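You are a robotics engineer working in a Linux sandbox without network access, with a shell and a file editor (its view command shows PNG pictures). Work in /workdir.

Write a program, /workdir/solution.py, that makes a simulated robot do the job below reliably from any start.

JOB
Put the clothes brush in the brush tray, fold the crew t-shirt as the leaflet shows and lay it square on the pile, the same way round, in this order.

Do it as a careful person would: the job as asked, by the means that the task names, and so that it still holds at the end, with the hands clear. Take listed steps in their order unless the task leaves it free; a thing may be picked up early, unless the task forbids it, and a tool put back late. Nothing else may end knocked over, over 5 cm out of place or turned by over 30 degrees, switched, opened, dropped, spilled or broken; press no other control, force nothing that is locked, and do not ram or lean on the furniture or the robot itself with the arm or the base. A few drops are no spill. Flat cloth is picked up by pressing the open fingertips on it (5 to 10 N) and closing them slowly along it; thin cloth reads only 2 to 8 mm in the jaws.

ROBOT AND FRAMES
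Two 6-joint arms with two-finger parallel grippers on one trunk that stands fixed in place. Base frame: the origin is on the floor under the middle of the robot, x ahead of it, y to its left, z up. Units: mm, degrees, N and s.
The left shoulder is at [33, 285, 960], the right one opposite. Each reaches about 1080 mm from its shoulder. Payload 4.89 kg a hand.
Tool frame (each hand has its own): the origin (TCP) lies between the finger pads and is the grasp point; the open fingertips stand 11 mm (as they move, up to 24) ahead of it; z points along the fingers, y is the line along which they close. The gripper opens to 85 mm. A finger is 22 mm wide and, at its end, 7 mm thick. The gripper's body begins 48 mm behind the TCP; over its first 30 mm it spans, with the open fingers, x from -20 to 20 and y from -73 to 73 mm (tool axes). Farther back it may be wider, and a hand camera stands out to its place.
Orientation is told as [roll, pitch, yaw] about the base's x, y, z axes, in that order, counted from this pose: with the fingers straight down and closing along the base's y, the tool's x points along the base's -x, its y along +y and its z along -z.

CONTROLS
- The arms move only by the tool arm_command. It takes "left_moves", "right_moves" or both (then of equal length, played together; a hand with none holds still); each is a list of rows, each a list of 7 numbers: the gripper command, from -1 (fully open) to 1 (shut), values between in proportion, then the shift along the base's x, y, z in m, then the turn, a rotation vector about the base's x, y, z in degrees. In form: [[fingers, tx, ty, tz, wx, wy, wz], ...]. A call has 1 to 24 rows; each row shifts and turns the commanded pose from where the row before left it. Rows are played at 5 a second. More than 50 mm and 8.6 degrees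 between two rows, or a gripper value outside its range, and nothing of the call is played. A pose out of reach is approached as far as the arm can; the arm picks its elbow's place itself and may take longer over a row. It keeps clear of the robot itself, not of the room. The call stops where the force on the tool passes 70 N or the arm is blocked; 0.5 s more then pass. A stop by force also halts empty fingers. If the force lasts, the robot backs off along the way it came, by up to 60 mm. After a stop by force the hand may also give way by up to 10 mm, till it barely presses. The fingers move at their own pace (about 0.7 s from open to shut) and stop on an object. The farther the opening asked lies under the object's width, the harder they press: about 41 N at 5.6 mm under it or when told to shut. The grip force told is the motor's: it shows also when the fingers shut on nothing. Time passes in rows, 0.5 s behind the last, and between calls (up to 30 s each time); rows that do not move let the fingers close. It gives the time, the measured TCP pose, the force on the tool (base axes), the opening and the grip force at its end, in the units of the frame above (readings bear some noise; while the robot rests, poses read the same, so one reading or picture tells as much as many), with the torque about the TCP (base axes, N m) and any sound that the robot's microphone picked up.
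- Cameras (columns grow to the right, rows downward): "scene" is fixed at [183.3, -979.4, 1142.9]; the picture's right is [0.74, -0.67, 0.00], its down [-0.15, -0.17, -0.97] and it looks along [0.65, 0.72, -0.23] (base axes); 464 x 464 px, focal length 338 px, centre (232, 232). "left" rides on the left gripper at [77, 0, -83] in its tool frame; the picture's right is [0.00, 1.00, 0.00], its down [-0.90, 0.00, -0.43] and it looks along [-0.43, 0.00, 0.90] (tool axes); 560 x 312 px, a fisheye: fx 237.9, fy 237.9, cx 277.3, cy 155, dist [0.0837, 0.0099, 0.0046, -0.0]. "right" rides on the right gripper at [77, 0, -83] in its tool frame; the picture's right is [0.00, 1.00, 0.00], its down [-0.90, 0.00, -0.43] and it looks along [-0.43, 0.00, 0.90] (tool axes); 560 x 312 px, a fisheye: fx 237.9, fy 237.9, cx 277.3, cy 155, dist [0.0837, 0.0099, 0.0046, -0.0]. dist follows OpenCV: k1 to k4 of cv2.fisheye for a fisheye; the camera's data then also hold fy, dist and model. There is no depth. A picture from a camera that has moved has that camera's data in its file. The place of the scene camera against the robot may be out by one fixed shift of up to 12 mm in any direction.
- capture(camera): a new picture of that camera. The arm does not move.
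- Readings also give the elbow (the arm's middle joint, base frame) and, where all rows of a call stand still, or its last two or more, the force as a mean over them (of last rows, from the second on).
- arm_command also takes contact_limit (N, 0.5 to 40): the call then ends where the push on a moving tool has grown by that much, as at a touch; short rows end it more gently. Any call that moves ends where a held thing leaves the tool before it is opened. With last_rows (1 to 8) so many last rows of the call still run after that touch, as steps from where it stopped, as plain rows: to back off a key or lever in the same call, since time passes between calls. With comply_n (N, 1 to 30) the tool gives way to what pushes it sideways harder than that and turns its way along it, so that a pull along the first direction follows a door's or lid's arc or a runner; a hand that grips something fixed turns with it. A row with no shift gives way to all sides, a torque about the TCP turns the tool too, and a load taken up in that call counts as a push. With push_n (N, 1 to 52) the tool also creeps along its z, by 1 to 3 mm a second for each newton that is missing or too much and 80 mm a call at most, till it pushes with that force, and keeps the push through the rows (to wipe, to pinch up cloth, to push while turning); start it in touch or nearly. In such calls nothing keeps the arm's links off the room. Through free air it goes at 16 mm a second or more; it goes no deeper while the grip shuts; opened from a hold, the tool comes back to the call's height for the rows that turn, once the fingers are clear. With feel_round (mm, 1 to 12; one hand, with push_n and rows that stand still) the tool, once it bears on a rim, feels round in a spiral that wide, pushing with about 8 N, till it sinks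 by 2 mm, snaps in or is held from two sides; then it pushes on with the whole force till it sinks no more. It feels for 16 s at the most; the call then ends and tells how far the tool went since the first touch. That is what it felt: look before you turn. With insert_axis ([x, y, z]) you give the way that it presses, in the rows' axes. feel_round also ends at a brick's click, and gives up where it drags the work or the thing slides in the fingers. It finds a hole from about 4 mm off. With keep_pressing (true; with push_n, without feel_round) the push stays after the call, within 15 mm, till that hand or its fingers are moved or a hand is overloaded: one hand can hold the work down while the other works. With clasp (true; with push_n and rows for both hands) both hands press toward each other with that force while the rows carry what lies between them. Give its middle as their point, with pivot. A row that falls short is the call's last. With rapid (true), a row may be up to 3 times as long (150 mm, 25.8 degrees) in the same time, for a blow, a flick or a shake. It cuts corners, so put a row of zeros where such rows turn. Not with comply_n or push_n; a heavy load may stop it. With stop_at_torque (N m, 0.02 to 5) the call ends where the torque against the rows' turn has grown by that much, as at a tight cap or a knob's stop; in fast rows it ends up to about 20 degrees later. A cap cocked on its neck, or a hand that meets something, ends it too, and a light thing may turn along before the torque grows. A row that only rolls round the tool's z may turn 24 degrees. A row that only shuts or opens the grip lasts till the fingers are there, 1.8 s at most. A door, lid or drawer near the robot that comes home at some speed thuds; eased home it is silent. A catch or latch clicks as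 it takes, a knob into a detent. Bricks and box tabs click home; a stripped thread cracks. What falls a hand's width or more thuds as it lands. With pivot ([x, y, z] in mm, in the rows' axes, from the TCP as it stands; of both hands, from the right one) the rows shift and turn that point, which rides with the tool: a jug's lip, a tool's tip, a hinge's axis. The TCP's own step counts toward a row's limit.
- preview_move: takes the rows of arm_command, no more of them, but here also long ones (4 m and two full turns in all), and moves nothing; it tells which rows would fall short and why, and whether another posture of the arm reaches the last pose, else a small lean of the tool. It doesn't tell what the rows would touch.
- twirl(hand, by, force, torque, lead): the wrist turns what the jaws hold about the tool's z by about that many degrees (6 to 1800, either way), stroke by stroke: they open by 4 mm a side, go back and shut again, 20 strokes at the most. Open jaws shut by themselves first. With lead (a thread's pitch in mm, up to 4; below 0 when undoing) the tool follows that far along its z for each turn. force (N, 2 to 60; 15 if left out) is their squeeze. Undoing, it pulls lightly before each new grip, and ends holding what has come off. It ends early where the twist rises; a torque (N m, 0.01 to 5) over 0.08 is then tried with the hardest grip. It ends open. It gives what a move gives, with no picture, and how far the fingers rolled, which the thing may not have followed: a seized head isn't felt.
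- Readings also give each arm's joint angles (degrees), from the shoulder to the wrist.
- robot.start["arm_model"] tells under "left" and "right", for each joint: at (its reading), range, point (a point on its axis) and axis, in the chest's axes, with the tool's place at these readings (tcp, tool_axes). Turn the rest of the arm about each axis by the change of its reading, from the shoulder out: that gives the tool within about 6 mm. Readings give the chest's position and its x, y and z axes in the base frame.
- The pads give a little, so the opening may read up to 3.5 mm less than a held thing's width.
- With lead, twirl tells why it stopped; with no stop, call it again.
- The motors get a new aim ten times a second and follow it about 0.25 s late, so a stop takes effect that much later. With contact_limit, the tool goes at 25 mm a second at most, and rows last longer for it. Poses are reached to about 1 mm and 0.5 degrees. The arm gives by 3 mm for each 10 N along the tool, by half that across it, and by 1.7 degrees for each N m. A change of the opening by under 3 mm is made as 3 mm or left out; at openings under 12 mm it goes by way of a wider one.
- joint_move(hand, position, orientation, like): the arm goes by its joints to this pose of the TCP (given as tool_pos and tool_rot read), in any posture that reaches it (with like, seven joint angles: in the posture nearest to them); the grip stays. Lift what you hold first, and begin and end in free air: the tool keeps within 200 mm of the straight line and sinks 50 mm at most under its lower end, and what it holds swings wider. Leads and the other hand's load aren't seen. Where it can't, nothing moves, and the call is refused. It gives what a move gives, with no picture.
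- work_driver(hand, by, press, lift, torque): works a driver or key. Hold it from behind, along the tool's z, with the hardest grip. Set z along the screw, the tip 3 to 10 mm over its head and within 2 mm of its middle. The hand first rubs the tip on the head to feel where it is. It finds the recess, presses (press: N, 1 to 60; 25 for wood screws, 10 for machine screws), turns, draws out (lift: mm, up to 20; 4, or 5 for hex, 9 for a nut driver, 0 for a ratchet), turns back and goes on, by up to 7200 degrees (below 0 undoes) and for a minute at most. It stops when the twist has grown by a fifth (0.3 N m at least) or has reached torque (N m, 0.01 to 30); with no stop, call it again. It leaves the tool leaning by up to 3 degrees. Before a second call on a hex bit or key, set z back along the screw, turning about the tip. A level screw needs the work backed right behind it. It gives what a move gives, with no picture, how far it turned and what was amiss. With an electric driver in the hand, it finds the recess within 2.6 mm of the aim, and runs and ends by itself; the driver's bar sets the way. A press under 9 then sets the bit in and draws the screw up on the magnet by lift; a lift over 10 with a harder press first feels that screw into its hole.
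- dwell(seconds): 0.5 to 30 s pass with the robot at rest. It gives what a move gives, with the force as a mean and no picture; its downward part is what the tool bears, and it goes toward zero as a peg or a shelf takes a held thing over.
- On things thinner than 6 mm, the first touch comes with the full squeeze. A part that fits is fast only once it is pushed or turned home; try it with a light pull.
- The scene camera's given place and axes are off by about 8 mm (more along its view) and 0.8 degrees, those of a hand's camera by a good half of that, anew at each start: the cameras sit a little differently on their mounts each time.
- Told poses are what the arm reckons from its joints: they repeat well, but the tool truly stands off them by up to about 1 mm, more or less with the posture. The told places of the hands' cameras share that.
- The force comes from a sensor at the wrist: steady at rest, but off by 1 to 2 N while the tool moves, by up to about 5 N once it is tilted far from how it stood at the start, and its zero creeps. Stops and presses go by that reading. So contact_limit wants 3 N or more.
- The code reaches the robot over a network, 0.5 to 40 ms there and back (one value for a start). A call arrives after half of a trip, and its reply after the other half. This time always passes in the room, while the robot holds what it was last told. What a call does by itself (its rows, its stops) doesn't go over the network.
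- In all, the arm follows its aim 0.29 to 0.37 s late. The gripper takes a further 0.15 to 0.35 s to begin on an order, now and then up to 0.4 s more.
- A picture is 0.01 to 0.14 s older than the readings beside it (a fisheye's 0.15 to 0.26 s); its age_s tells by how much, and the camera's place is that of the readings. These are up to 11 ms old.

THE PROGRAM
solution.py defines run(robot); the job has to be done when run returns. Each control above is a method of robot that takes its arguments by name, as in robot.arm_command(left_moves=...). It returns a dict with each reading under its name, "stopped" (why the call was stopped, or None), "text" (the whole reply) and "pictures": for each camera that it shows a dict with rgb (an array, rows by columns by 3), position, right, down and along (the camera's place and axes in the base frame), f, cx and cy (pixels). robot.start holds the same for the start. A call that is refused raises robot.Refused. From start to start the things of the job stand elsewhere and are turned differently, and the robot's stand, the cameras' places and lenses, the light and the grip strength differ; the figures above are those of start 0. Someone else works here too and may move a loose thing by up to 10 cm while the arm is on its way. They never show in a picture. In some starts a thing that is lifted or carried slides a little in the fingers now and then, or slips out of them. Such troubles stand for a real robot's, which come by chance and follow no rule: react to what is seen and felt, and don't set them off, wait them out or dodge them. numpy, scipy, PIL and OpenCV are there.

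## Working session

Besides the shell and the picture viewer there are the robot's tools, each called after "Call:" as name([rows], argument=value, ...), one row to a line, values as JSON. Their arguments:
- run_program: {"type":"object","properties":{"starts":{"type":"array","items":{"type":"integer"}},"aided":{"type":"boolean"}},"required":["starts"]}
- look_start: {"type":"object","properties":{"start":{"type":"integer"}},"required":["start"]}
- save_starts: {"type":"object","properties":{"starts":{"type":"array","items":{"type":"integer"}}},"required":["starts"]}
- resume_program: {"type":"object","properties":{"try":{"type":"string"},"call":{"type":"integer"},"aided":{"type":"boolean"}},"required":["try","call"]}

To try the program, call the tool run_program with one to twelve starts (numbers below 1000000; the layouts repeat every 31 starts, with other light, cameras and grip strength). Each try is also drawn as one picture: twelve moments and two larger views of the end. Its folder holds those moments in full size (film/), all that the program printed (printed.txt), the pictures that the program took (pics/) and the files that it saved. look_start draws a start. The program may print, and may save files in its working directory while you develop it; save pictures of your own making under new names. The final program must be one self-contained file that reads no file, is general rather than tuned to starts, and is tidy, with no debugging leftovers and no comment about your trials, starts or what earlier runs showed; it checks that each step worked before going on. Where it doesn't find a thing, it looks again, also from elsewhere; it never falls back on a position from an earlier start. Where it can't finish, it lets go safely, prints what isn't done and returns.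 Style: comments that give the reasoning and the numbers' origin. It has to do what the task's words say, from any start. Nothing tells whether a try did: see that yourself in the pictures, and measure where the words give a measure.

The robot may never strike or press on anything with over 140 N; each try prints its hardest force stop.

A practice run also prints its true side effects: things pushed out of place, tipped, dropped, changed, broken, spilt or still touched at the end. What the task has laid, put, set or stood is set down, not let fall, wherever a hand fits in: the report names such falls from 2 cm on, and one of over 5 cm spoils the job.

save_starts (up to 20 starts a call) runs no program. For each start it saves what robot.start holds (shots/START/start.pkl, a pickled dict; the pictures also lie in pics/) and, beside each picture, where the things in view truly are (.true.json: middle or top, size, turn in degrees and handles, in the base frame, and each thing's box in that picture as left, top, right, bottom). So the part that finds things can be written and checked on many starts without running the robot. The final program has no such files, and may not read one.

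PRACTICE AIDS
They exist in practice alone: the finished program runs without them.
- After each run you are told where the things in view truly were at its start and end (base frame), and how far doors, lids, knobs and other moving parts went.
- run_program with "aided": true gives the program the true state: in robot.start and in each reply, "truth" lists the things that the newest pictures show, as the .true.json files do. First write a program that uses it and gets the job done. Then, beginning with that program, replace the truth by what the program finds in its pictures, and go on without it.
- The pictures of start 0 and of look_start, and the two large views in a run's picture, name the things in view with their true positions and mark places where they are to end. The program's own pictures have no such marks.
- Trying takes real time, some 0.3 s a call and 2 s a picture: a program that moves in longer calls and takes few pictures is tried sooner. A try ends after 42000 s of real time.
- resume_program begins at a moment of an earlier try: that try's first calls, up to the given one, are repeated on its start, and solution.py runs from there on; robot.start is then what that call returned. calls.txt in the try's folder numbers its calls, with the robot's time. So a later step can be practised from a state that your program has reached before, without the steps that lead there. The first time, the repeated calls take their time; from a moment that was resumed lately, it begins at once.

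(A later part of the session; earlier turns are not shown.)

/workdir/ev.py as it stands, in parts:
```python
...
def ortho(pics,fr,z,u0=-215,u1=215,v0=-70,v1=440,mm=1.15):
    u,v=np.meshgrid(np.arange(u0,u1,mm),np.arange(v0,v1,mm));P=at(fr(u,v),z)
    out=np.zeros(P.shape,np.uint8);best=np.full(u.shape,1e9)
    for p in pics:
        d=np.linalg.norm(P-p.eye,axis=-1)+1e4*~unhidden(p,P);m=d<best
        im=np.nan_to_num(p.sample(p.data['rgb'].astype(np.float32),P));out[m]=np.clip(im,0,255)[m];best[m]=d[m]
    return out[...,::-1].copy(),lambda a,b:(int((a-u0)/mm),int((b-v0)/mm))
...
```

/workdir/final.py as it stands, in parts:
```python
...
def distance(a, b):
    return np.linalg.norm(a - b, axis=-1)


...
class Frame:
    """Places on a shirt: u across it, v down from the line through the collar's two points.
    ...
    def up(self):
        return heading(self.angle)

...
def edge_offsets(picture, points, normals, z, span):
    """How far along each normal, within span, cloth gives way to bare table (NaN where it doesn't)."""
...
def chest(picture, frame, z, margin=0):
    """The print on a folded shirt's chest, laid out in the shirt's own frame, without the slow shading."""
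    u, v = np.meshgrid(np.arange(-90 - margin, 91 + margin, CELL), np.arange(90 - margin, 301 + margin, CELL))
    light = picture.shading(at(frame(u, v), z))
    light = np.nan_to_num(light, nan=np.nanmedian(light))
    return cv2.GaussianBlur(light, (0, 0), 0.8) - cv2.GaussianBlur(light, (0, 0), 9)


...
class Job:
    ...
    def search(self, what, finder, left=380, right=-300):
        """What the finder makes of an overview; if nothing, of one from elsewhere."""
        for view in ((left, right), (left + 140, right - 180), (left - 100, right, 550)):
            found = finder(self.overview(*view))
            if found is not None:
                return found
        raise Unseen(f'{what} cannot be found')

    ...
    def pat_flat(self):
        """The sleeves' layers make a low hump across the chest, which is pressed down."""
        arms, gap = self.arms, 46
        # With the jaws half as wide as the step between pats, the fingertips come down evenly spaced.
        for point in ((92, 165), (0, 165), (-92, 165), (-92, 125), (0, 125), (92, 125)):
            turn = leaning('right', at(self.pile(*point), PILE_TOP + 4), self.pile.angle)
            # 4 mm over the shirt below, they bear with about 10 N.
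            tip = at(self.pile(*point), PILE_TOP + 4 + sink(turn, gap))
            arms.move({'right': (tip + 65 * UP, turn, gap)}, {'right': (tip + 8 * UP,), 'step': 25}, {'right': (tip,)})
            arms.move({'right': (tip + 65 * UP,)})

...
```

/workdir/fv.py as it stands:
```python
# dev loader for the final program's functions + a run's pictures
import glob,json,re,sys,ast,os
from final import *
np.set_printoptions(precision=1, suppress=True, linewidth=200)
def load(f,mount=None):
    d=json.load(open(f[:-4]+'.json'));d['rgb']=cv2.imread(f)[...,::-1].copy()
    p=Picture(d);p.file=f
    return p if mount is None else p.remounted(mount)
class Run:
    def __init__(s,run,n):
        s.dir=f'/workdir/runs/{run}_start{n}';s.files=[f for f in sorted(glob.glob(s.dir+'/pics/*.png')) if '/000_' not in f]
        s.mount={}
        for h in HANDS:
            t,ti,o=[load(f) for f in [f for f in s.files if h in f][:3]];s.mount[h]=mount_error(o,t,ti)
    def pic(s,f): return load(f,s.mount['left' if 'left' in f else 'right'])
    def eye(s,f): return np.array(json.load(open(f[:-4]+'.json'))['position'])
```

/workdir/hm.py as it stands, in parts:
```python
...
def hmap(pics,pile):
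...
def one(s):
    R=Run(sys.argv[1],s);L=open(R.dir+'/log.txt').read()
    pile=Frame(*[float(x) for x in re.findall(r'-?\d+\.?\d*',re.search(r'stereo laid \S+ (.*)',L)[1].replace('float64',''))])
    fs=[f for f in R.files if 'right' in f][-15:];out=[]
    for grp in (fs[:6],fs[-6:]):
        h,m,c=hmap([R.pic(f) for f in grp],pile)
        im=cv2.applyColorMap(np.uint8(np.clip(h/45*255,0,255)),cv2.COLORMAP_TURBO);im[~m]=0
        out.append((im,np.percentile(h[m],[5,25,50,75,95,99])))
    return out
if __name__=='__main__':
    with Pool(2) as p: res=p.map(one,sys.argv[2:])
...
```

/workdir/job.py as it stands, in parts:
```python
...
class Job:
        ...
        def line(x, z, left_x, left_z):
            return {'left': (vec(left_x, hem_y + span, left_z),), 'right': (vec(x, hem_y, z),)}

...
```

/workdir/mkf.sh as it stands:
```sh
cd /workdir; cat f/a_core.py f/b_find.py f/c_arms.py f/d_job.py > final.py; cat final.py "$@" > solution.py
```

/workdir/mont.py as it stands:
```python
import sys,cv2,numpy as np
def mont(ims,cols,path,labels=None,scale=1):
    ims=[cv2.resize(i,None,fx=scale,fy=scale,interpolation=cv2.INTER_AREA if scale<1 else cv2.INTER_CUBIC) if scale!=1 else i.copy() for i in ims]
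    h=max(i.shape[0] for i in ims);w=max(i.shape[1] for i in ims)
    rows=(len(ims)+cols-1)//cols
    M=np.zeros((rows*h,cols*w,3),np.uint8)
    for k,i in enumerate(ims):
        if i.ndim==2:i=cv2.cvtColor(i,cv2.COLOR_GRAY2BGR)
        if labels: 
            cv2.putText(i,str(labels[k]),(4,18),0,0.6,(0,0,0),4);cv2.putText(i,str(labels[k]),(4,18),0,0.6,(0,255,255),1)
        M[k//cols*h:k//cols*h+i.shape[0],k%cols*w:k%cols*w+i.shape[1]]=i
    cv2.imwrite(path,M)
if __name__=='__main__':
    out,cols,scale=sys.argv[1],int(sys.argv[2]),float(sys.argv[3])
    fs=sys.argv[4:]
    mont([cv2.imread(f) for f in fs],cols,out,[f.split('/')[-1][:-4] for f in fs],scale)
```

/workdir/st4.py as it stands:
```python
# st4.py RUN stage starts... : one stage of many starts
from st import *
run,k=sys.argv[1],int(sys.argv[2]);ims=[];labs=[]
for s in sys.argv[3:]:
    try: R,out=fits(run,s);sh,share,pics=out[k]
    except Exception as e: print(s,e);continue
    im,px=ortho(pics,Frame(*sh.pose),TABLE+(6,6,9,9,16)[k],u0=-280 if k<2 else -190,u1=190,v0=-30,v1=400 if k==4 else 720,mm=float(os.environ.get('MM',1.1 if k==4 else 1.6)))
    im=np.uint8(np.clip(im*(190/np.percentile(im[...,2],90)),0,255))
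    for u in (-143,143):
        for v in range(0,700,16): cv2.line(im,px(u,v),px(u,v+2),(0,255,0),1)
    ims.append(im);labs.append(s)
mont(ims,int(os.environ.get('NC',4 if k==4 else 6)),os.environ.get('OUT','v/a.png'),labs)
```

```bash
cd /workdir && cat > hm40.py <<'E'
import sys
from hm import *
def one(s):
    R=Run('040',s);L=open(R.dir+'/log.txt').read()
    pile=Frame(*[float(x) for x in re.findall(r'-?\d+\.?\d*',re.search(r'stereo patted \S+ (.*)',L)[1].replace('float64',''))])
    fs=[f for f in R.files if 'right' in f and abs(R.eye(f)[2]-1069)<12 and distance(R.eye(f)[:2],pile(0,230))<140][-12:]
    out=[]
    for grp in (fs[:6],fs[-6:]):
        h,m,c=hmap([R.pic(f) for f in grp],pile)
        im=cv2.applyColorMap(np.uint8(np.clip(h/45*255,0,255)),cv2.COLORMAP_TURBO);im[~m]=0
        out.append((im,np.percentile(h[m],[5,25,50,75,95,99])))
    return out
if __name__=='__main__':
    S=sys.argv[1:]
    with Pool(2) as p: res=p.map(one,S)
    ims=[];labs=[]
    for s,r in zip(S,res):
        print(s,r[0][1],r[1][1]);ims+=[r[0][0],r[1][0]];labs+=[s,'more']
    mont(ims,6,'v/h40.png',labs)
E
S="6203 6236 6268 6300 6334 6399 6434 6467 6502 6535"; time python3 hm40.py $S; cat > ev40.py <<'E'
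from ev import *
import ev
ims=[];labs=[]
for s in sys.argv[1:]:
    R=Run('040',s);L=open(R.dir+'/log.txt').read()
    pile=Frame(*[float(x) for x in re.findall(r'-?\d+\.?\d*',re.search(r'stereo patted \S+ (.*)',L)[1].replace('float64',''))])
    hs=[f for f in R.files if 'scene' not in f]
    k=max(i for i,f in enumerate(hs) if 'left' in f and R.eye(f)[2]<900)
    after=[f for f in hs[k:] if 'right' in f and abs(R.eye(f)[2]-1229)<20][:3];txt=[]
    for j,a in enumerate(after):
        P=R.pic(a);z=795;vs=np.arange(50,330,10.);n=len(vs)
        Lf=143+edge_offsets(P,pile(-143+0*vs,vs),np.tile(-pile.across,(n,1)),z,50);Rr=143+edge_offsets(P,pile(143+0*vs,vs),np.tile(pile.across,(n,1)),z,50)
        txt.append('L %.0f R %.0f max %.0f med %.0f min %.0f'%(np.nanmax(Lf),np.nanmax(Rr),np.nanmax(Lf+Rr),np.nanmedian(Lf+Rr),np.nanmin(Lf+Rr)))
        if j==1:
            im,px=ortho([P],pile,z,u0=-200,u1=200,v0=-40,v1=400,mm=1.3)
            im=np.uint8(np.clip(im*(190/np.percentile(im[...,2],90)),0,255))
            for u in (-143,143):
                for v in range(-5,368,12): cv2.line(im,px(u,v),px(u,v+2),(0,255,0),1)
            ims.append(im);labs.append(s)
    print(s,' | '.join(txt))
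mont(ims,5,'v/e40.png',labs)
E
python3 ev40.py $S
```

```text
6203 [-6.  16.5 22.5 25.5 36.  48. ] [-6.  15.  21.  24.  28.5 49.5]
6236 [-6.  16.5 22.5 27.  49.5 51. ] [-6.  13.5 19.5 22.5 27.  46.5]
6268 [-6.  16.5 24.  30.  49.5 51. ] [-6.  16.5 24.  30.  49.5 51. ]
6300 [-6.   9.  21.  27.  43.5 51. ] [-6.  12.  19.5 24.  28.5 33. ]
6334 [-6.  15.  22.5 27.  30.  51. ] [-6.  16.5 22.5 28.5 51.  51. ]
6399 [-6.  15.  22.5 28.5 51.  51. ] [-6.  15.  22.5 28.5 51.  51. ]
6434 [-6.  15.  21.  27.  40.5 51. ] [-6.   7.5 18.  22.5 28.5 49.5]
6467 [-6.  12.  22.5 27.  45.  51. ] [-6.  13.5 21.  24.  31.5 51. ]
6502 [-6.  10.5 21.  27.  51.  51. ] [-6.  10.5 21.  27.  51.  51. ]
6535 [-6.  13.5 21.  24.  34.5 51. ] [-6.  13.5 19.5 22.5 27.  46.5]
6203 L 139 R 155 max 293 med 280 min 267 | L 140 R 156 max 295 med 281 min 268 | L 140 R 157 max 296 med 283 min 272
6236 L 155 R 148 max 298 med 285 min 274 | L 155 R 149 max 300 med 286 min 276 | L 154 R 148 max 300 med 286 min 275
6268 L 153 R 168 max 320 med 300 min 279 | L 154 R 164 max 317 med 301 min 280 | L 154 R 162 max 316 med 303 min 280
6300 L 135 R 156 max 289 med 281 min 268 | L 135 R 155 max 289 med 282 min 268 | L 133 R 156 max 289 med 282 min 269
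6334 L 147 R 158 max 304 med 291 min 283 | L 144 R 159 max 303 med 292 min 283 | L 145 R 158 max 303 med 293 min 284
6399 L 158 R 154 max 307 med 294 min 274 | L 155 R 154 max 304 med 296 min 276 | L 154 R 155 max 305 med 300 min 277
6434 L 144 R 159 max 302 med 289 min 269 | L 146 R 159 max 304 med 291 min 273 | L 145 R 161 max 304 med 291 min 276
6467 L 153 R 142 max 293 med 282 min 272 | L 152 R 142 max 293 med 284 min 272 | L 151 R 141 max 291 med 283 min 275
6502 L 154 R 156 max 309 med 290 min 272 | L 154 R 156 max 310 med 290 min 273 | L 154 R 156 max 309 med 292 min 273
6535 L 145 R 158 max 302 med 290 min 280 | L 146 R 156 max 301 med 291 min 281 | L 146 R 156 max 302 med 291 min 281/workdir/hm.py:22: RuntimeWarning: All-NaN slice encountered
  P=at(xy,PILE_TOP+15);cloth=np.nanmedian([np.where(unhidden(p,P),p.sample(p.score,P),np.nan) for p in pics],0)>.45
/workdir/hm.py:22: RuntimeWarning: All-NaN slice encountered
  P=at(xy,PILE_TOP+15);cloth=np.nanmedian([np.where(unhidden(p,P),p.sample(p.score,P),np.nan) for p in pics],0)>.45

real	1m0.765s
user	1m30.616s
sys	0m1.971s
```

View /workdir/v/h40.png

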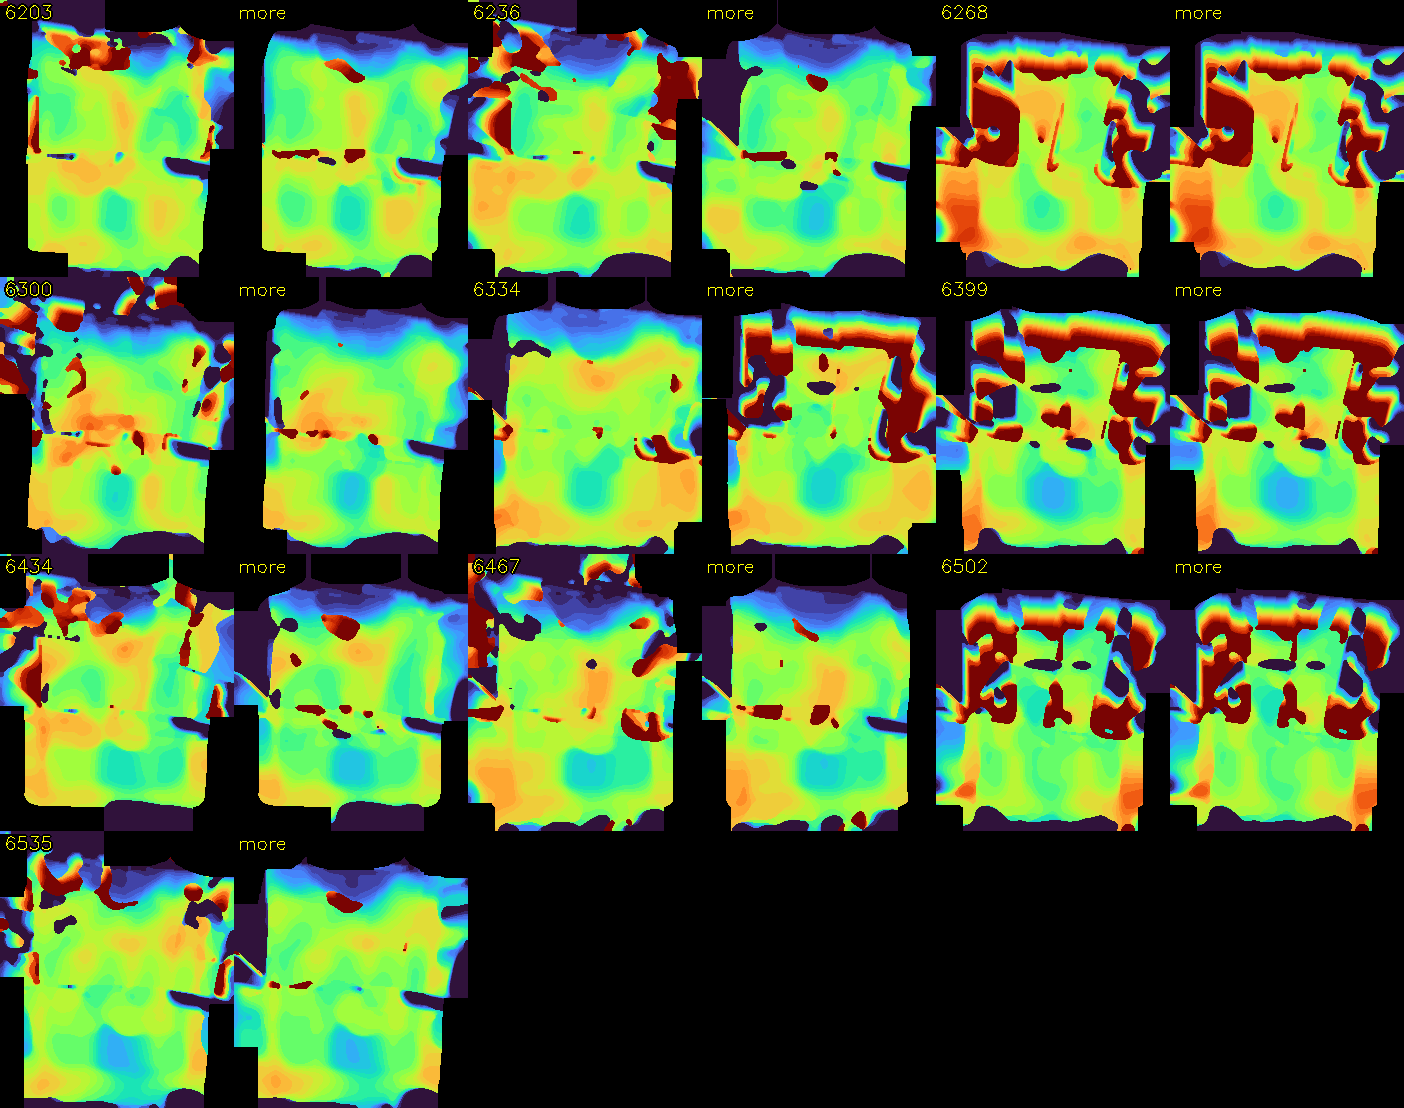

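View /workdir/v/e40.png

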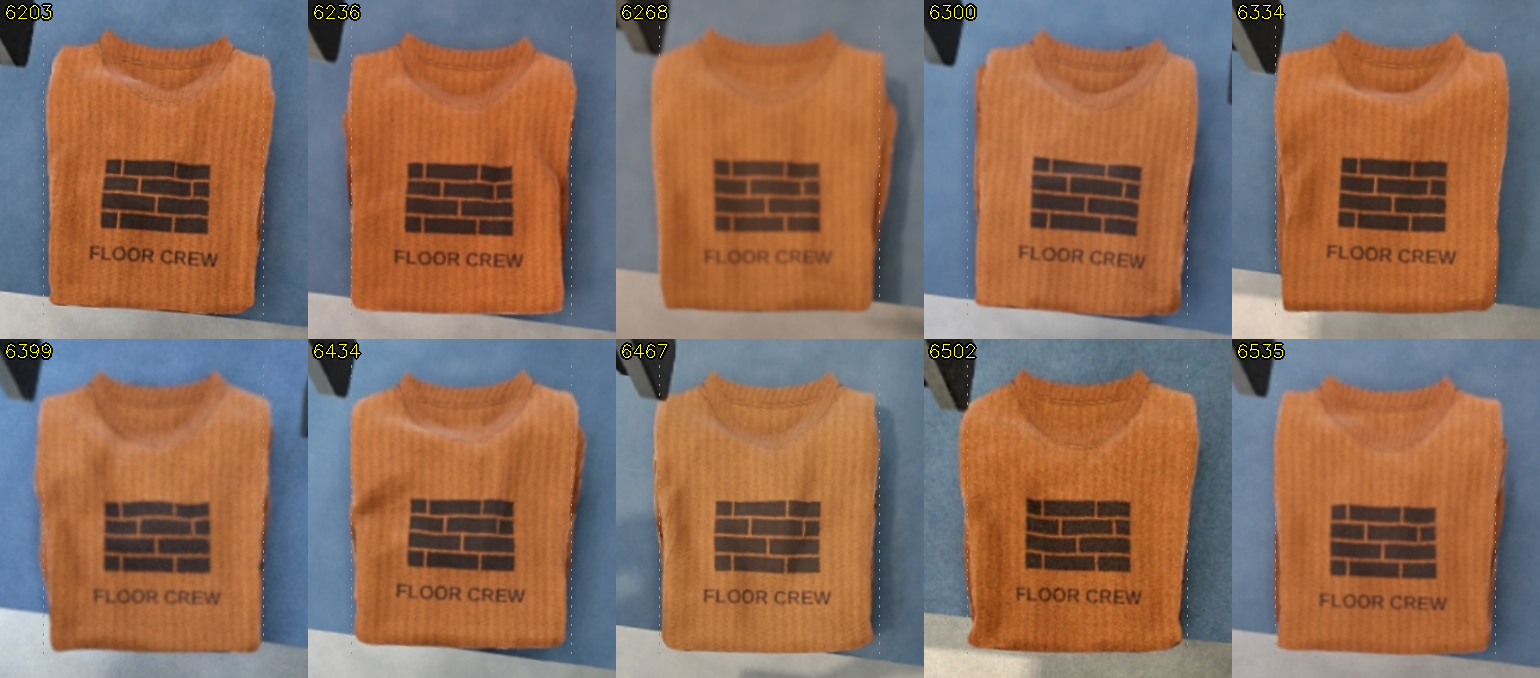

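```bash
cd /workdir && OUT=v/s4.png NC=5 MM=1.3 python3 st4.py 040 4 6203 6236 6268 6300 6334 6399 6434 6467 6502 6535; cat > t42.py <<'E'
import glob,ast,numpy as np,math
rows=[]
for d in sorted(glob.glob('runs/040_*')+glob.glob('runs/032_*')):
    L=[ast.literal_eval(l[6:]) for l in open(d+'/log.txt') if l.startswith("truth {'name': 'orange")]
    def meas(t):
        C=np.array(t['corners'])[:,:2];n=np.array(t['neck'][:2]);o=np.argsort(np.linalg.norm(C-n,axis=1))
        bot=C[o[2:]].mean(0);up=(n-bot)/np.linalg.norm(n-bot);ac=np.array([up[1],-up[0]])
        H=np.array(t['own_corners'])[:2,:2]
        return np.sort((H-n)@ac),np.sort((C[o[:2]]-n)@ac)
    tab=[t for t in L if t['centre'][2]<765 and t['lies_open']<0.34 and t['top_z']<800 and np.linalg.norm(np.array(t['own_corners'])[:2,:2].mean(0)-t['neck'][:2])<120]
    if not tab or L[-1]['centre'][2]<780: continue
    (h0,s0),(h1,s1)=meas(tab[-1]),meas(L[-1])
    r=[h0.mean(),np.ptp(h0),*s0,-h1.mean(),np.ptp(h1),*(-s1[::-1])];rows.append(r)
    print(d[5:],'table: hem mid %4.0f span %4.0f corners %4.0f %4.0f | laid (same signs): hem mid %4.0f span %4.0f corners %4.0f %4.0f'%tuple(r))
print(np.mean(rows,0).round(1),np.std(rows,0).round(1))
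E
python3 t42.py
```

```text
6467 list index out of range
032_start3230 table: hem mid  -18 span  145 corners -134  150 | laid (same signs): hem mid  -17 span  166 corners -137  155
032_start3261 table: hem mid  -15 span  149 corners -123  154 | laid (same signs): hem mid    1 span  131 corners -137  158
032_start3299 table: hem mid   -6 span  123 corners -135  144 | laid (same signs): hem mid    5 span  165 corners -147  147
032_start3330 table: hem mid  -23 span  174 corners -136  145 | laid (same signs): hem mid   12 span  180 corners -136  147
032_start3375 table: hem mid  -13 span  149 corners -134  155 | laid (same signs): hem mid    7 span  170 corners -136  157
032_start3406 table: hem mid   -5 span  152 corners -136  156 | laid (same signs): hem mid   12 span  158 corners -137  158
032_start3433 table: hem mid  -25 span  175 corners -148  154 | laid (same signs): hem mid    8 span  159 corners -148  155
032_start3464 table: hem mid  -13 span  182 corners -141  156 | laid (same signs): hem mid   -8 span  180 corners -136  145
032_start3482 table: hem mid    8 span  124 corners -132  147 | laid (same signs): hem mid    3 span  176 corners -134  155
032_start3513 table: hem mid  -33 span  155 corners -144  145 | laid (same signs): hem mid  -20 span  142 corners -145  143
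032_start3555 table: hem mid  -30 span  161 corners -142  142 | laid (same signs): hem mid    6 span  137 corners -144  144
032_start3586 table: hem mid  -17 span  138 corners -145  132 | laid (same signs): hem mid   -7 span  139 corners -136  133
040_start6203 table: hem mid  -18 span  145 corners -128  131 | laid (same signs): hem mid  -16 span  156 corners -135  135
040_start6236 table: hem mid  -20 span  155 corners -136  143 | laid (same signs): hem mid    2 span  170 corners -136  147
040_start6268 table: hem mid  -13 span  114 corners -143  151 | laid (same signs): hem mid  -26 span  165 corners -148  147
040_start6300 table: hem mid  -10 span  138 corners -119  133 | laid (same signs): hem mid   -1 span  147 corners -125  144
040_start6334 table: hem mid  -15 span  144 corners -129  133 | laid (same signs): hem mid    3 span  140 corners -133  159
040_start6399 table: hem mid  -27 span  172 corners -135  145 | laid (same signs): hem mid   24 span  203 corners -147  149
040_start6434 table: hem mid  -28 span  158 corners -127  132 | laid (same signs): hem mid   -5 span  221 corners -145  135
040_start6467 table: hem mid   -7 span  136 corners -139  134 | laid (same signs): hem mid   16 span  174 corners -137  146
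040_start6502 table: hem mid  -22 span  172 corners -139  145 | laid (same signs): hem mid    9 span  198 corners -148  148
040_start6535 table: hem mid  -19 span  149 corners -134  134 | laid (same signs): hem mid  -30 span  163 corners -147  134
[ -16.8  150.5 -135.4  143.7   -1.1  165.5 -139.7  147.2] [ 9.2 17.4  7.1  8.6 13.5 22.   6.2  8. ]
```

View /workdir/v/s4.png

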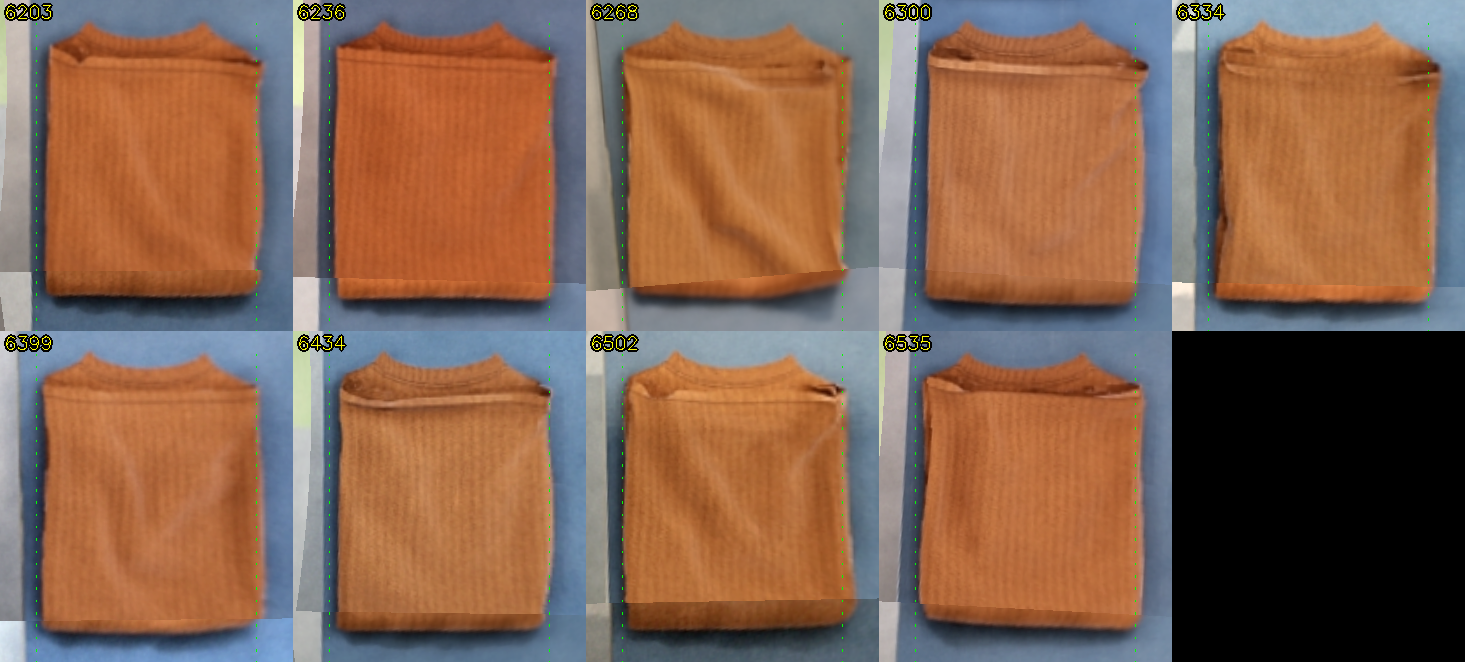

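```bash
cd /workdir && cat > t43.py <<'E'
import glob,ast
for d in sorted(glob.glob('runs/032_*')):
    out=[];cur=None
    for l in open(d+'/log.txt'):
        if l.startswith('stereo laid'): cur='laid'
        elif l.startswith('patted'): cur=l.split()[1]
        elif l.startswith("truth {'name': 'orange") and cur:
            out.append(f"{cur}: {ast.literal_eval(l[6:])['top_z']-779:.0f}");cur=None
    print(d[-4:],'layout',int(d[-4:])%31,' | '.join(out))
E
python3 t43.py
```

```text
3230 layout 6 laid: 40 | 110: 39 | 290: 36 | 348: 36
3261 layout 6 laid: 34 | 110: 34 | 290: 32 | 348: 32
3299 layout 13 laid: 41 | 348: 40 | 290: 39 | 110: 37
3330 layout 13 laid: 39 | 348: 39 | 290: 38 | 110: 36
3375 layout 27 laid: 38 | 110: 38 | 290: 36 | 348: 36
3406 layout 27 laid: 44 | 110: 42 | 290: 41 | 348: 41
3433 layout 23 laid: 37 | 348: 36 | 290: 36 | 110: 33
3464 layout 23 laid: 42 | 348: 38 | 290: 36 | 110: 36
3482 layout 10 laid: 39 | 110: 35 | 290: 33 | 348: 33
3513 layout 10 laid: 41 | 110: 36 | 290: 36 | 348: 36
3555 layout 21 laid: 39 | 348: 37 | 290: 37 | 110: 33
3586 layout 21 laid: 40 | 348: 40 | 290: 40 | 110: 37
```

```bash
cd /workdir && python3 - <<'E'
p='f/d_job.py';s=open(p).read()
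a='''        """The sleeves' layers make a low hump across the chest, which is pressed down."""
'''
b='''        """Press down the side folds near the crease, and the low hump that the sleeves make across the chest."""
'''
c="        for point in ((92, 165), (0, 165), (-92, 165), (-92, 125), (0, 125), (92, 125)):\n"
d="        for point in [(100, 300), (-100, 300)] + [(u, v) for v in (205, 165, 125) for u in (-92, 0, 92)]:\n"
assert a in s and c in s
open(p,'w').write(s.replace(a,b).replace(c,d))
E
sh mkf.sh; diff final_039.py solution.py; awk 'length>120' solution.py | wc -l; python3 mk.py $(seq 3720 3750) 2>&1 | grep -v -E '^37' | sort | uniq -c; grep -n -i -E "truth|open\(|debug|start ?[0-9]|run 0|trial|practice|TODO" solution.py; cmp solution.py final.py && cp final.py final_041.py; python3 -c "
L=[2,6,9,12,13,14,18,23,24,27,28,30]
print([31*(230+i)+l for i,l in enumerate(L)])"
```

```text
1278,1279c1278,1279
<         near_top = np.clip(0.6 * shirt.far_top - 0.8 * (PILE_WIDTH - 13), -150, -122)
<         near_end = np.clip(shirt.far_end - (PILE_WIDTH - 4), -168, -118)
---
>         near_top = np.clip(0.6 * shirt.far_top - 0.8 * (PILE_WIDTH - 20), -150, -122)
>         near_end = np.clip(shirt.far_end - (PILE_WIDTH - 8), -168, -118)
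1452c1452
<         """The sleeves' layers make a low hump across the chest, which is pressed down."""
---
>         """Press down the side folds near the crease, and the low hump that the sleeves make across the chest."""
1455c1455
<         for point in ((92, 165), (0, 165), (-92, 165), (-92, 125), (0, 125), (92, 125)):
---
>         for point in [(100, 300), (-100, 300)] + [(u, v) for v in (205, 165, 125) for u in (-92, 0, 92)]:
0
      1 !!REACH right [ 956.   56. 1005.] 817
     31 Folded: 270 mm wide at the collar, 274 at the crease, 360 long.
     31 Laid: -7 mm across and 0 along from its place, overhanging by 2.
[7132, 7167, 7201, 7235, 7267, 7299, 7334, 7370, 7402, 7436, 7468, 7501]
```

Call:
run_program(starts=[7132,7167,7201,7235,7267,7299,7334,7370,7402,7436,7468,7501])

```text
start 7132: the program ran to its end; ended at 351 s after 223 calls; force stops 0; side effects: none; picture: runs/041_start7132/film.png
truly, at the start (base frame, mm): clothes brush middle [843.0, -310.0, 796.0], turned -86.0 degrees; crew tray top [677.0, 456.0, 744.0], turned -1.0 degrees; orange crew t-shirt middle [845.0, 215.0, 749.0], its own corners (two of the hem, then the upper outer ends) [[927.0, 114.0, 775.0], [772.0, 281.0, 765.0], [892.0, -100.0, 741.0], [833.0, 567.0, 741.0]], the middle of its top edge [1032.0, 258.0, 742.0], 50% lying open; brush tray middle [677.0, 456.0, 751.0], turned -1.0 degrees
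truly, at the end (base frame, mm): clothes brush middle [672.0, 450.0, 760.0], turned -180.0 degrees; crew tray top [674.0, 461.0, 744.0], turned 0.0 degrees; orange crew t-shirt middle [833.0, -322.0, 790.0], its own corners (two of the hem, then the upper outer ends) [[985.0, -242.0, 786.0], [957.0, -414.0, 785.0], [899.0, -311.0, 784.0], [938.0, -324.0, 785.0]], the middle of its top edge [1019.0, -346.0, 781.0], 30% lying open; brush tray middle [674.0, 461.0, 751.0], turned 0.0 degrees; tile leaflet middle [650.0, -932.0, 873.0], turned 0.0 degrees
Folded: 278 mm wide at the collar, 284 at the crease, 359 long.
Laid: -6 mm across and -6 along from its place, overhanging by 9.
Done.

start 7167: the program ran to its end; ended at 356 s after 221 calls; force stops 0; side effects: none; picture: runs/041_start7167/film.png
truly, at the start (base frame, mm): clothes brush middle [890.0, -364.0, 796.0], turned -67.0 degrees; crew tray top [753.0, 386.0, 744.0], turned -7.0 degrees; orange crew t-shirt middle [895.0, 165.0, 749.0], its own corners (two of the hem, then the upper outer ends) [[977.0, 64.0, 775.0], [822.0, 231.0, 765.0], [942.0, -150.0, 741.0], [882.0, 517.0, 741.0]], the middle of its top edge [1082.0, 208.0, 742.0], 50% lying open; brush tray middle [753.0, 386.0, 751.0], turned -7.0 degrees
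truly, at the end (base frame, mm): clothes brush middle [755.0, 379.0, 760.0], turned 173.0 degrees; crew tray top [756.0, 386.0, 744.0], turned -7.0 degrees; orange crew t-shirt middle [889.0, -384.0, 790.0], its own corners (two of the hem, then the upper outer ends) [[998.0, -293.0, 784.0], [1041.0, -425.0, 783.0], [943.0, -314.0, 791.0], [988.0, -394.0, 798.0]], the middle of its top edge [1071.0, -354.0, 781.0], 29% lying open; brush tray middle [756.0, 386.0, 751.0], turned -7.0 degrees
Folded: 275 mm wide at the collar, 284 at the crease, 357 long.
Laid: -8 mm across and -6 along from its place, overhanging by 10.
Done.

start 7201: the program ran to its end; ended at 345 s after 218 calls; force stops 0; side effects: none; picture: runs/041_start7201/film.png
truly, at the start (base frame, mm): clothes brush middle [833.0, -436.0, 796.0], turned -76.0 degrees; crew tray top [684.0, 375.0, 744.0], turned 11.0 degrees; orange crew t-shirt middle [845.0, 65.0, 749.0], its own corners (two of the hem, then the upper outer ends) [[927.0, -36.0, 775.0], [772.0, 131.0, 765.0], [892.0, -250.0, 741.0], [832.0, 417.0, 741.0]], the middle of its top edge [1032.0, 108.0, 742.0], 50% lying open; brush tray middle [684.0, 375.0, 751.0], turned 11.0 degrees; folded crew t-shirt middle [844.0, -448.0, 769.0], turned -87.0 degrees; folded crew t-shirt middle [848.0, -441.0, 749.0], turned -90.0 degrees
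truly, at the end (base frame, mm): clothes brush middle [663.0, 356.0, 760.0], turned -169.0 degrees; crew tray top [683.0, 379.0, 744.0], turned 11.0 degrees; orange crew t-shirt middle [824.0, -449.0, 790.0], its own corners (two of the hem, then the upper outer ends) [[941.0, -333.0, 781.0], [975.0, -525.0, 781.0], [885.0, -425.0, 784.0], [933.0, -445.0, 785.0]], the middle of its top edge [1013.0, -444.0, 781.0], 30% lying open; brush tray middle [683.0, 379.0, 751.0], turned 11.0 degrees
Folded: 269 mm wide at the collar, 284 at the crease, 359 long.
Laid: -5 mm across and -6 along from its place, overhanging by 18.
Done.

start 7235: the program ran to its end; ended at 348 s after 224 calls; force stops 0; side effects: none; picture: runs/041_start7235/film.png
truly, at the start (base frame, mm): clothes brush middle [833.0, -392.0, 796.0], turned -69.0 degrees; crew tray top [722.0, 433.0, 744.0], turned -9.0 degrees; orange crew t-shirt middle [845.0, 115.0, 749.0], its own corners (two of the hem, then the upper outer ends) [[927.0, 14.0, 775.0], [772.0, 181.0, 765.0], [892.0, -200.0, 741.0], [832.0, 467.0, 741.0]], the middle of its top edge [1032.0, 158.0, 742.0], 50% lying open; brush tray middle [722.0, 433.0, 751.0], turned -9.0 degrees
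truly, at the end (base frame, mm): clothes brush middle [691.0, 431.0, 760.0], turned 171.0 degrees; crew tray top [716.0, 438.0, 744.0], turned -9.0 degrees; orange crew t-shirt middle [825.0, -404.0, 790.0], its own corners (two of the hem, then the upper outer ends) [[946.0, -320.0, 785.0], [999.0, -485.0, 788.0], [877.0, -353.0, 787.0], [919.0, -406.0, 794.0]], the middle of its top edge [1004.0, -365.0, 781.0], 30% lying open; brush tray middle [716.0, 438.0, 751.0], turned -9.0 degrees
Folded: 283 mm wide at the collar, 297 at the crease, 353 long.
Laid: -8 mm across and 2 along from its place, overhanging by 10.
Done.

start 7267: the program ran to its end; ended at 363 s after 236 calls; force stops 0; side effects: none; picture: runs/041_start7267/film.png
truly, at the start (base frame, mm): clothes brush middle [910.0, -349.0, 796.0], turned -76.0 degrees; crew tray top [736.0, 390.0, 744.0], turned -1.0 degrees; orange crew t-shirt middle [895.0, 165.0, 749.0], its own corners (two of the hem, then the upper outer ends) [[977.0, 64.0, 775.0], [822.0, 231.0, 765.0], [942.0, -150.0, 741.0], [882.0, 517.0, 741.0]], the middle of its top edge [1082.0, 208.0, 742.0], 50% lying open; brush tray middle [736.0, 390.0, 751.0], turned -1.0 degrees
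truly, at the end (base frame, mm): clothes brush middle [743.0, 377.0, 760.0], turned -178.0 degrees; crew tray top [740.0, 390.0, 744.0], turned 0.0 degrees; orange crew t-shirt middle [897.0, -365.0, 790.0], its own corners (two of the hem, then the upper outer ends) [[1003.0, -281.0, 782.0], [1046.0, -426.0, 783.0], [980.0, -351.0, 785.0], [991.0, -371.0, 788.0]], the middle of its top edge [1088.0, -364.0, 781.0], 31% lying open; brush tray middle [740.0, 390.0, 751.0], turned 0.0 degrees
Folded: 300 mm wide at the collar, 296 at the crease, 361 long.
Laid: -5 mm across and -8 along from its place, overhanging by 16.
Done.

start 7299: the program ran to its end; ended at 342 s after 218 calls; force stops 0; side effects: none; picture: runs/041_start7299/film.png
truly, at the start (base frame, mm): clothes brush middle [859.0, -419.0, 796.0], turned -72.0 degrees; crew tray top [677.0, 416.0, 744.0], turned -6.0 degrees; orange crew t-shirt middle [845.0, 115.0, 749.0], its own corners (two of the hem, then the upper outer ends) [[927.0, 14.0, 775.0], [772.0, 181.0, 765.0], [892.0, -200.0, 741.0], [832.0, 467.0, 741.0]], the middle of its top edge [1032.0, 158.0, 742.0], 50% lying open; brush tray middle [677.0, 416.0, 751.0], turned -6.0 degrees
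truly, at the end (base frame, mm): clothes brush middle [677.0, 403.0, 760.0], turned 173.0 degrees; crew tray top [679.0, 416.0, 744.0], turned -6.0 degrees; orange crew t-shirt middle [855.0, -435.0, 790.0], its own corners (two of the hem, then the upper outer ends) [[962.0, -343.0, 784.0], [1007.0, -493.0, 781.0], [908.0, -412.0, 784.0], [955.0, -415.0, 785.0]], the middle of its top edge [1042.0, -414.0, 781.0], 30% lying open; brush tray middle [679.0, 416.0, 751.0], turned -6.0 degrees
Folded: 282 mm wide at the collar, 291 at the crease, 360 long.
Laid: -9 mm across and -8 along from its place, overhanging by 9.
Done.

start 7334: the program ran to its end; ended at 373 s after 236 calls; force stops 0; side effects: none; picture: runs/041_start7334/film.png
truly, at the start (base frame, mm): clothes brush middle [852.0, -478.0, 796.0], turned -81.0 degrees; crew tray top [727.0, 351.0, 744.0], turned 7.0 degrees; orange crew t-shirt middle [845.0, 15.0, 749.0], its own corners (two of the hem, then the upper outer ends) [[927.0, -86.0, 775.0], [772.0, 81.0, 765.0], [892.0, -300.0, 741.0], [832.0, 367.0, 741.0]], the middle of its top edge [1032.0, 58.0, 742.0], 50% lying open; brush tray middle [727.0, 351.0, 751.0], turned 7.0 degrees; folded crew t-shirt middle [863.0, -491.0, 769.0], turned -92.0 degrees; folded crew t-shirt middle [868.0, -490.0, 749.0], turned -94.0 degrees
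truly, at the end (base frame, mm): clothes brush middle [732.0, 352.0, 760.0], turned -172.0 degrees; crew tray top [727.0, 358.0, 744.0], turned 7.0 degrees; orange crew t-shirt middle [846.0, -495.0, 790.0], its own corners (two of the hem, then the upper outer ends) [[986.0, -434.0, 784.0], [1003.0, -603.0, 785.0], [906.0, -463.0, 784.0], [941.0, -500.0, 790.0]], the middle of its top edge [1028.0, -494.0, 781.0], 30% lying open; brush tray middle [727.0, 358.0, 751.0], turned 7.0 degrees
Folded: 277 mm wide at the collar, 287 at the crease, 355 long.
Laid: -5 mm across and 2 along from its place, overhanging by 12.
Done.

start 7370: the program ran to its end; ended at 391 s after 247 calls; force stops 0; side effects: none; picture: runs/041_start7370/film.png
truly, at the start (base frame, mm): clothes brush middle [876.0, -315.0, 796.0], turned -75.0 degrees; crew tray top [746.0, 529.0, 744.0], turned -17.0 degrees; orange crew t-shirt middle [895.0, 215.0, 749.0], its own corners (two of the hem, then the upper outer ends) [[977.0, 114.0, 775.0], [822.0, 281.0, 765.0], [942.0, -100.0, 741.0], [883.0, 567.0, 741.0]], the middle of its top edge [1082.0, 258.0, 742.0], 50% lying open; brush tray middle [746.0, 529.0, 751.0], turned -17.0 degrees; folded crew t-shirt middle [888.0, -327.0, 769.0], turned -86.0 degrees; folded crew t-shirt middle [892.0, -319.0, 749.0], turned -89.0 degrees
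truly, at the end (base frame, mm): clothes brush middle [744.0, 518.0, 760.0], turned 162.0 degrees; crew tray top [749.0, 527.0, 744.0], turned -17.0 degrees; orange crew t-shirt middle [878.0, -342.0, 789.0], its own corners (two of the hem, then the upper outer ends) [[1006.0, -272.0, 785.0], [1040.0, -406.0, 785.0], [948.0, -307.0, 784.0], [965.0, -363.0, 789.0]], the middle of its top edge [1063.0, -333.0, 781.0], 30% lying open; brush tray middle [749.0, 527.0, 751.0], turned -17.0 degrees; tile leaflet middle [700.0, -932.0, 873.0], turned 0.0 degrees
Folded: 283 mm wide at the collar, 283 at the crease, 353 long.
Laid: 2 mm across and -9 along from its place, overhanging by 16.
Done.

start 7402: the program ran to its end; ended at 343 s after 220 calls; force stops 0; side effects: none; picture: runs/041_start7402/film.png
truly, at the start (base frame, mm): clothes brush middle [855.0, -376.0, 796.0], turned -80.0 degrees; crew tray top [707.0, 481.0, 744.0], turned -3.0 degrees; orange crew t-shirt middle [845.0, 165.0, 749.0], its own corners (two of the hem, then the upper outer ends) [[927.0, 64.0, 775.0], [772.0, 231.0, 765.0], [892.0, -150.0, 741.0], [832.0, 517.0, 741.0]], the middle of its top edge [1032.0, 208.0, 742.0], 50% lying open; brush tray middle [707.0, 481.0, 751.0], turned -3.0 degrees; folded crew t-shirt middle [866.0, -388.0, 769.0], turned -91.0 degrees; folded crew t-shirt middle [871.0, -386.0, 749.0], turned -93.0 degrees
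truly, at the end (base frame, mm): clothes brush middle [709.0, 475.0, 760.0], turned 178.0 degrees; crew tray top [711.0, 482.0, 744.0], turned -3.0 degrees; orange crew t-shirt middle [847.0, -396.0, 791.0], its own corners (two of the hem, then the upper outer ends) [[974.0, -293.0, 783.0], [983.0, -476.0, 786.0], [894.0, -357.0, 784.0], [938.0, -389.0, 790.0]], the middle of its top edge [1034.0, -403.0, 781.0], 30% lying open; brush tray middle [711.0, 482.0, 751.0], turned -3.0 degrees
Folded: 275 mm wide at the collar, 282 at the crease, 359 long.
Laid: -3 mm across and -4 along from its place, overhanging by 9.
Done.

start 7436: the program ran to its end; ended at 347 s after 218 calls; force stops 0; side effects: none; picture: runs/041_start7436/film.png
truly, at the start (base frame, mm): clothes brush middle [882.0, -360.0, 796.0], turned -85.0 degrees; crew tray top [720.0, 358.0, 744.0], turned 3.0 degrees; orange crew t-shirt middle [895.0, 165.0, 749.0], its own corners (two of the hem, then the upper outer ends) [[977.0, 64.0, 775.0], [822.0, 231.0, 765.0], [942.0, -150.0, 741.0], [882.0, 517.0, 741.0]], the middle of its top edge [1082.0, 208.0, 742.0], 50% lying open; brush tray middle [720.0, 358.0, 751.0], turned 3.0 degrees
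truly, at the end (base frame, mm): clothes brush middle [729.0, 348.0, 760.0], turned -174.0 degrees; crew tray top [724.0, 357.0, 744.0], turned 3.0 degrees; orange crew t-shirt middle [879.0, -377.0, 791.0], its own corners (two of the hem, then the upper outer ends) [[1017.0, -294.0, 783.0], [1013.0, -481.0, 784.0], [937.0, -350.0, 784.0], [981.0, -389.0, 787.0]], the middle of its top edge [1065.0, -401.0, 781.0], 30% lying open; brush tray middle [724.0, 357.0, 751.0], turned 3.0 degrees
Folded: 280 mm wide at the collar, 281 at the crease, 359 long.
Laid: -4 mm across and -16 along from its place, overhanging by 9.
Done.

start 7468: the program ran to its end; ended at 366 s after 242 calls; force stops 0; side effects: none; picture: runs/041_start7468/film.png
truly, at the start (base frame, mm): clothes brush middle [828.0, -461.0, 796.0], turned -69.0 degrees; crew tray top [679.0, 234.0, 744.0], turned -2.0 degrees; orange crew t-shirt middle [845.0, 65.0, 749.0], its own corners (two of the hem, then the upper outer ends) [[927.0, -36.0, 775.0], [772.0, 131.0, 765.0], [892.0, -249.0, 741.0], [832.0, 418.0, 741.0]], the middle of its top edge [1032.0, 109.0, 742.0], 50% lying open; folded crew t-shirt middle [841.0, -471.0, 769.0], turned -79.0 degrees; brush tray middle [679.0, 234.0, 751.0], turned -2.0 degrees; folded crew t-shirt middle [843.0, -459.0, 749.0], turned -82.0 degrees
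truly, at the end (base frame, mm): clothes brush middle [682.0, 231.0, 760.0], turned 177.0 degrees; crew tray top [680.0, 238.0, 744.0], turned -2.0 degrees; orange crew t-shirt middle [825.0, -477.0, 791.0], its own corners (two of the hem, then the upper outer ends) [[947.0, -385.0, 792.0], [973.0, -528.0, 783.0], [889.0, -459.0, 784.0], [930.0, -455.0, 786.0]], the middle of its top edge [1011.0, -447.0, 781.0], 30% lying open
Folded: 286 mm wide at the collar, 289 at the crease, 360 long.
Laid: 2 mm across and -8 along from its place, overhanging by 10.
Done.

start 7501: the program ran to its end; ended at 347 s after 218 calls; force stops 0; side effects: none; picture: runs/041_start7501/film.png
truly, at the start (base frame, mm): clothes brush middle [830.0, -426.0, 796.0], turned -77.0 degrees; crew tray top [708.0, 443.0, 744.0], turned 8.0 degrees; orange crew t-shirt middle [845.0, 115.0, 749.0], its own corners (two of the hem, then the upper outer ends) [[927.0, 14.0, 775.0], [772.0, 181.0, 765.0], [892.0, -200.0, 741.0], [832.0, 467.0, 741.0]], the middle of its top edge [1032.0, 158.0, 742.0], 50% lying open; brush tray middle [708.0, 443.0, 751.0], turned 8.0 degrees
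truly, at the end (base frame, mm): clothes brush middle [705.0, 432.0, 760.0], turned -172.0 degrees; crew tray top [703.0, 445.0, 744.0], turned 8.0 degrees; orange crew t-shirt middle [824.0, -446.0, 790.0], its own corners (two of the hem, then the upper outer ends) [[939.0, -378.0, 784.0], [958.0, -537.0, 791.0], [893.0, -416.0, 784.0], [925.0, -451.0, 789.0]], the middle of its top edge [1014.0, -442.0, 781.0], 31% lying open; brush tray middle [703.0, 445.0, 751.0], turned 8.0 degrees
Folded: 278 mm wide at the collar, 281 at the crease, 362 long.
Laid: -1 mm across and -8 along from its place, overhanging by 17.
Done.
```

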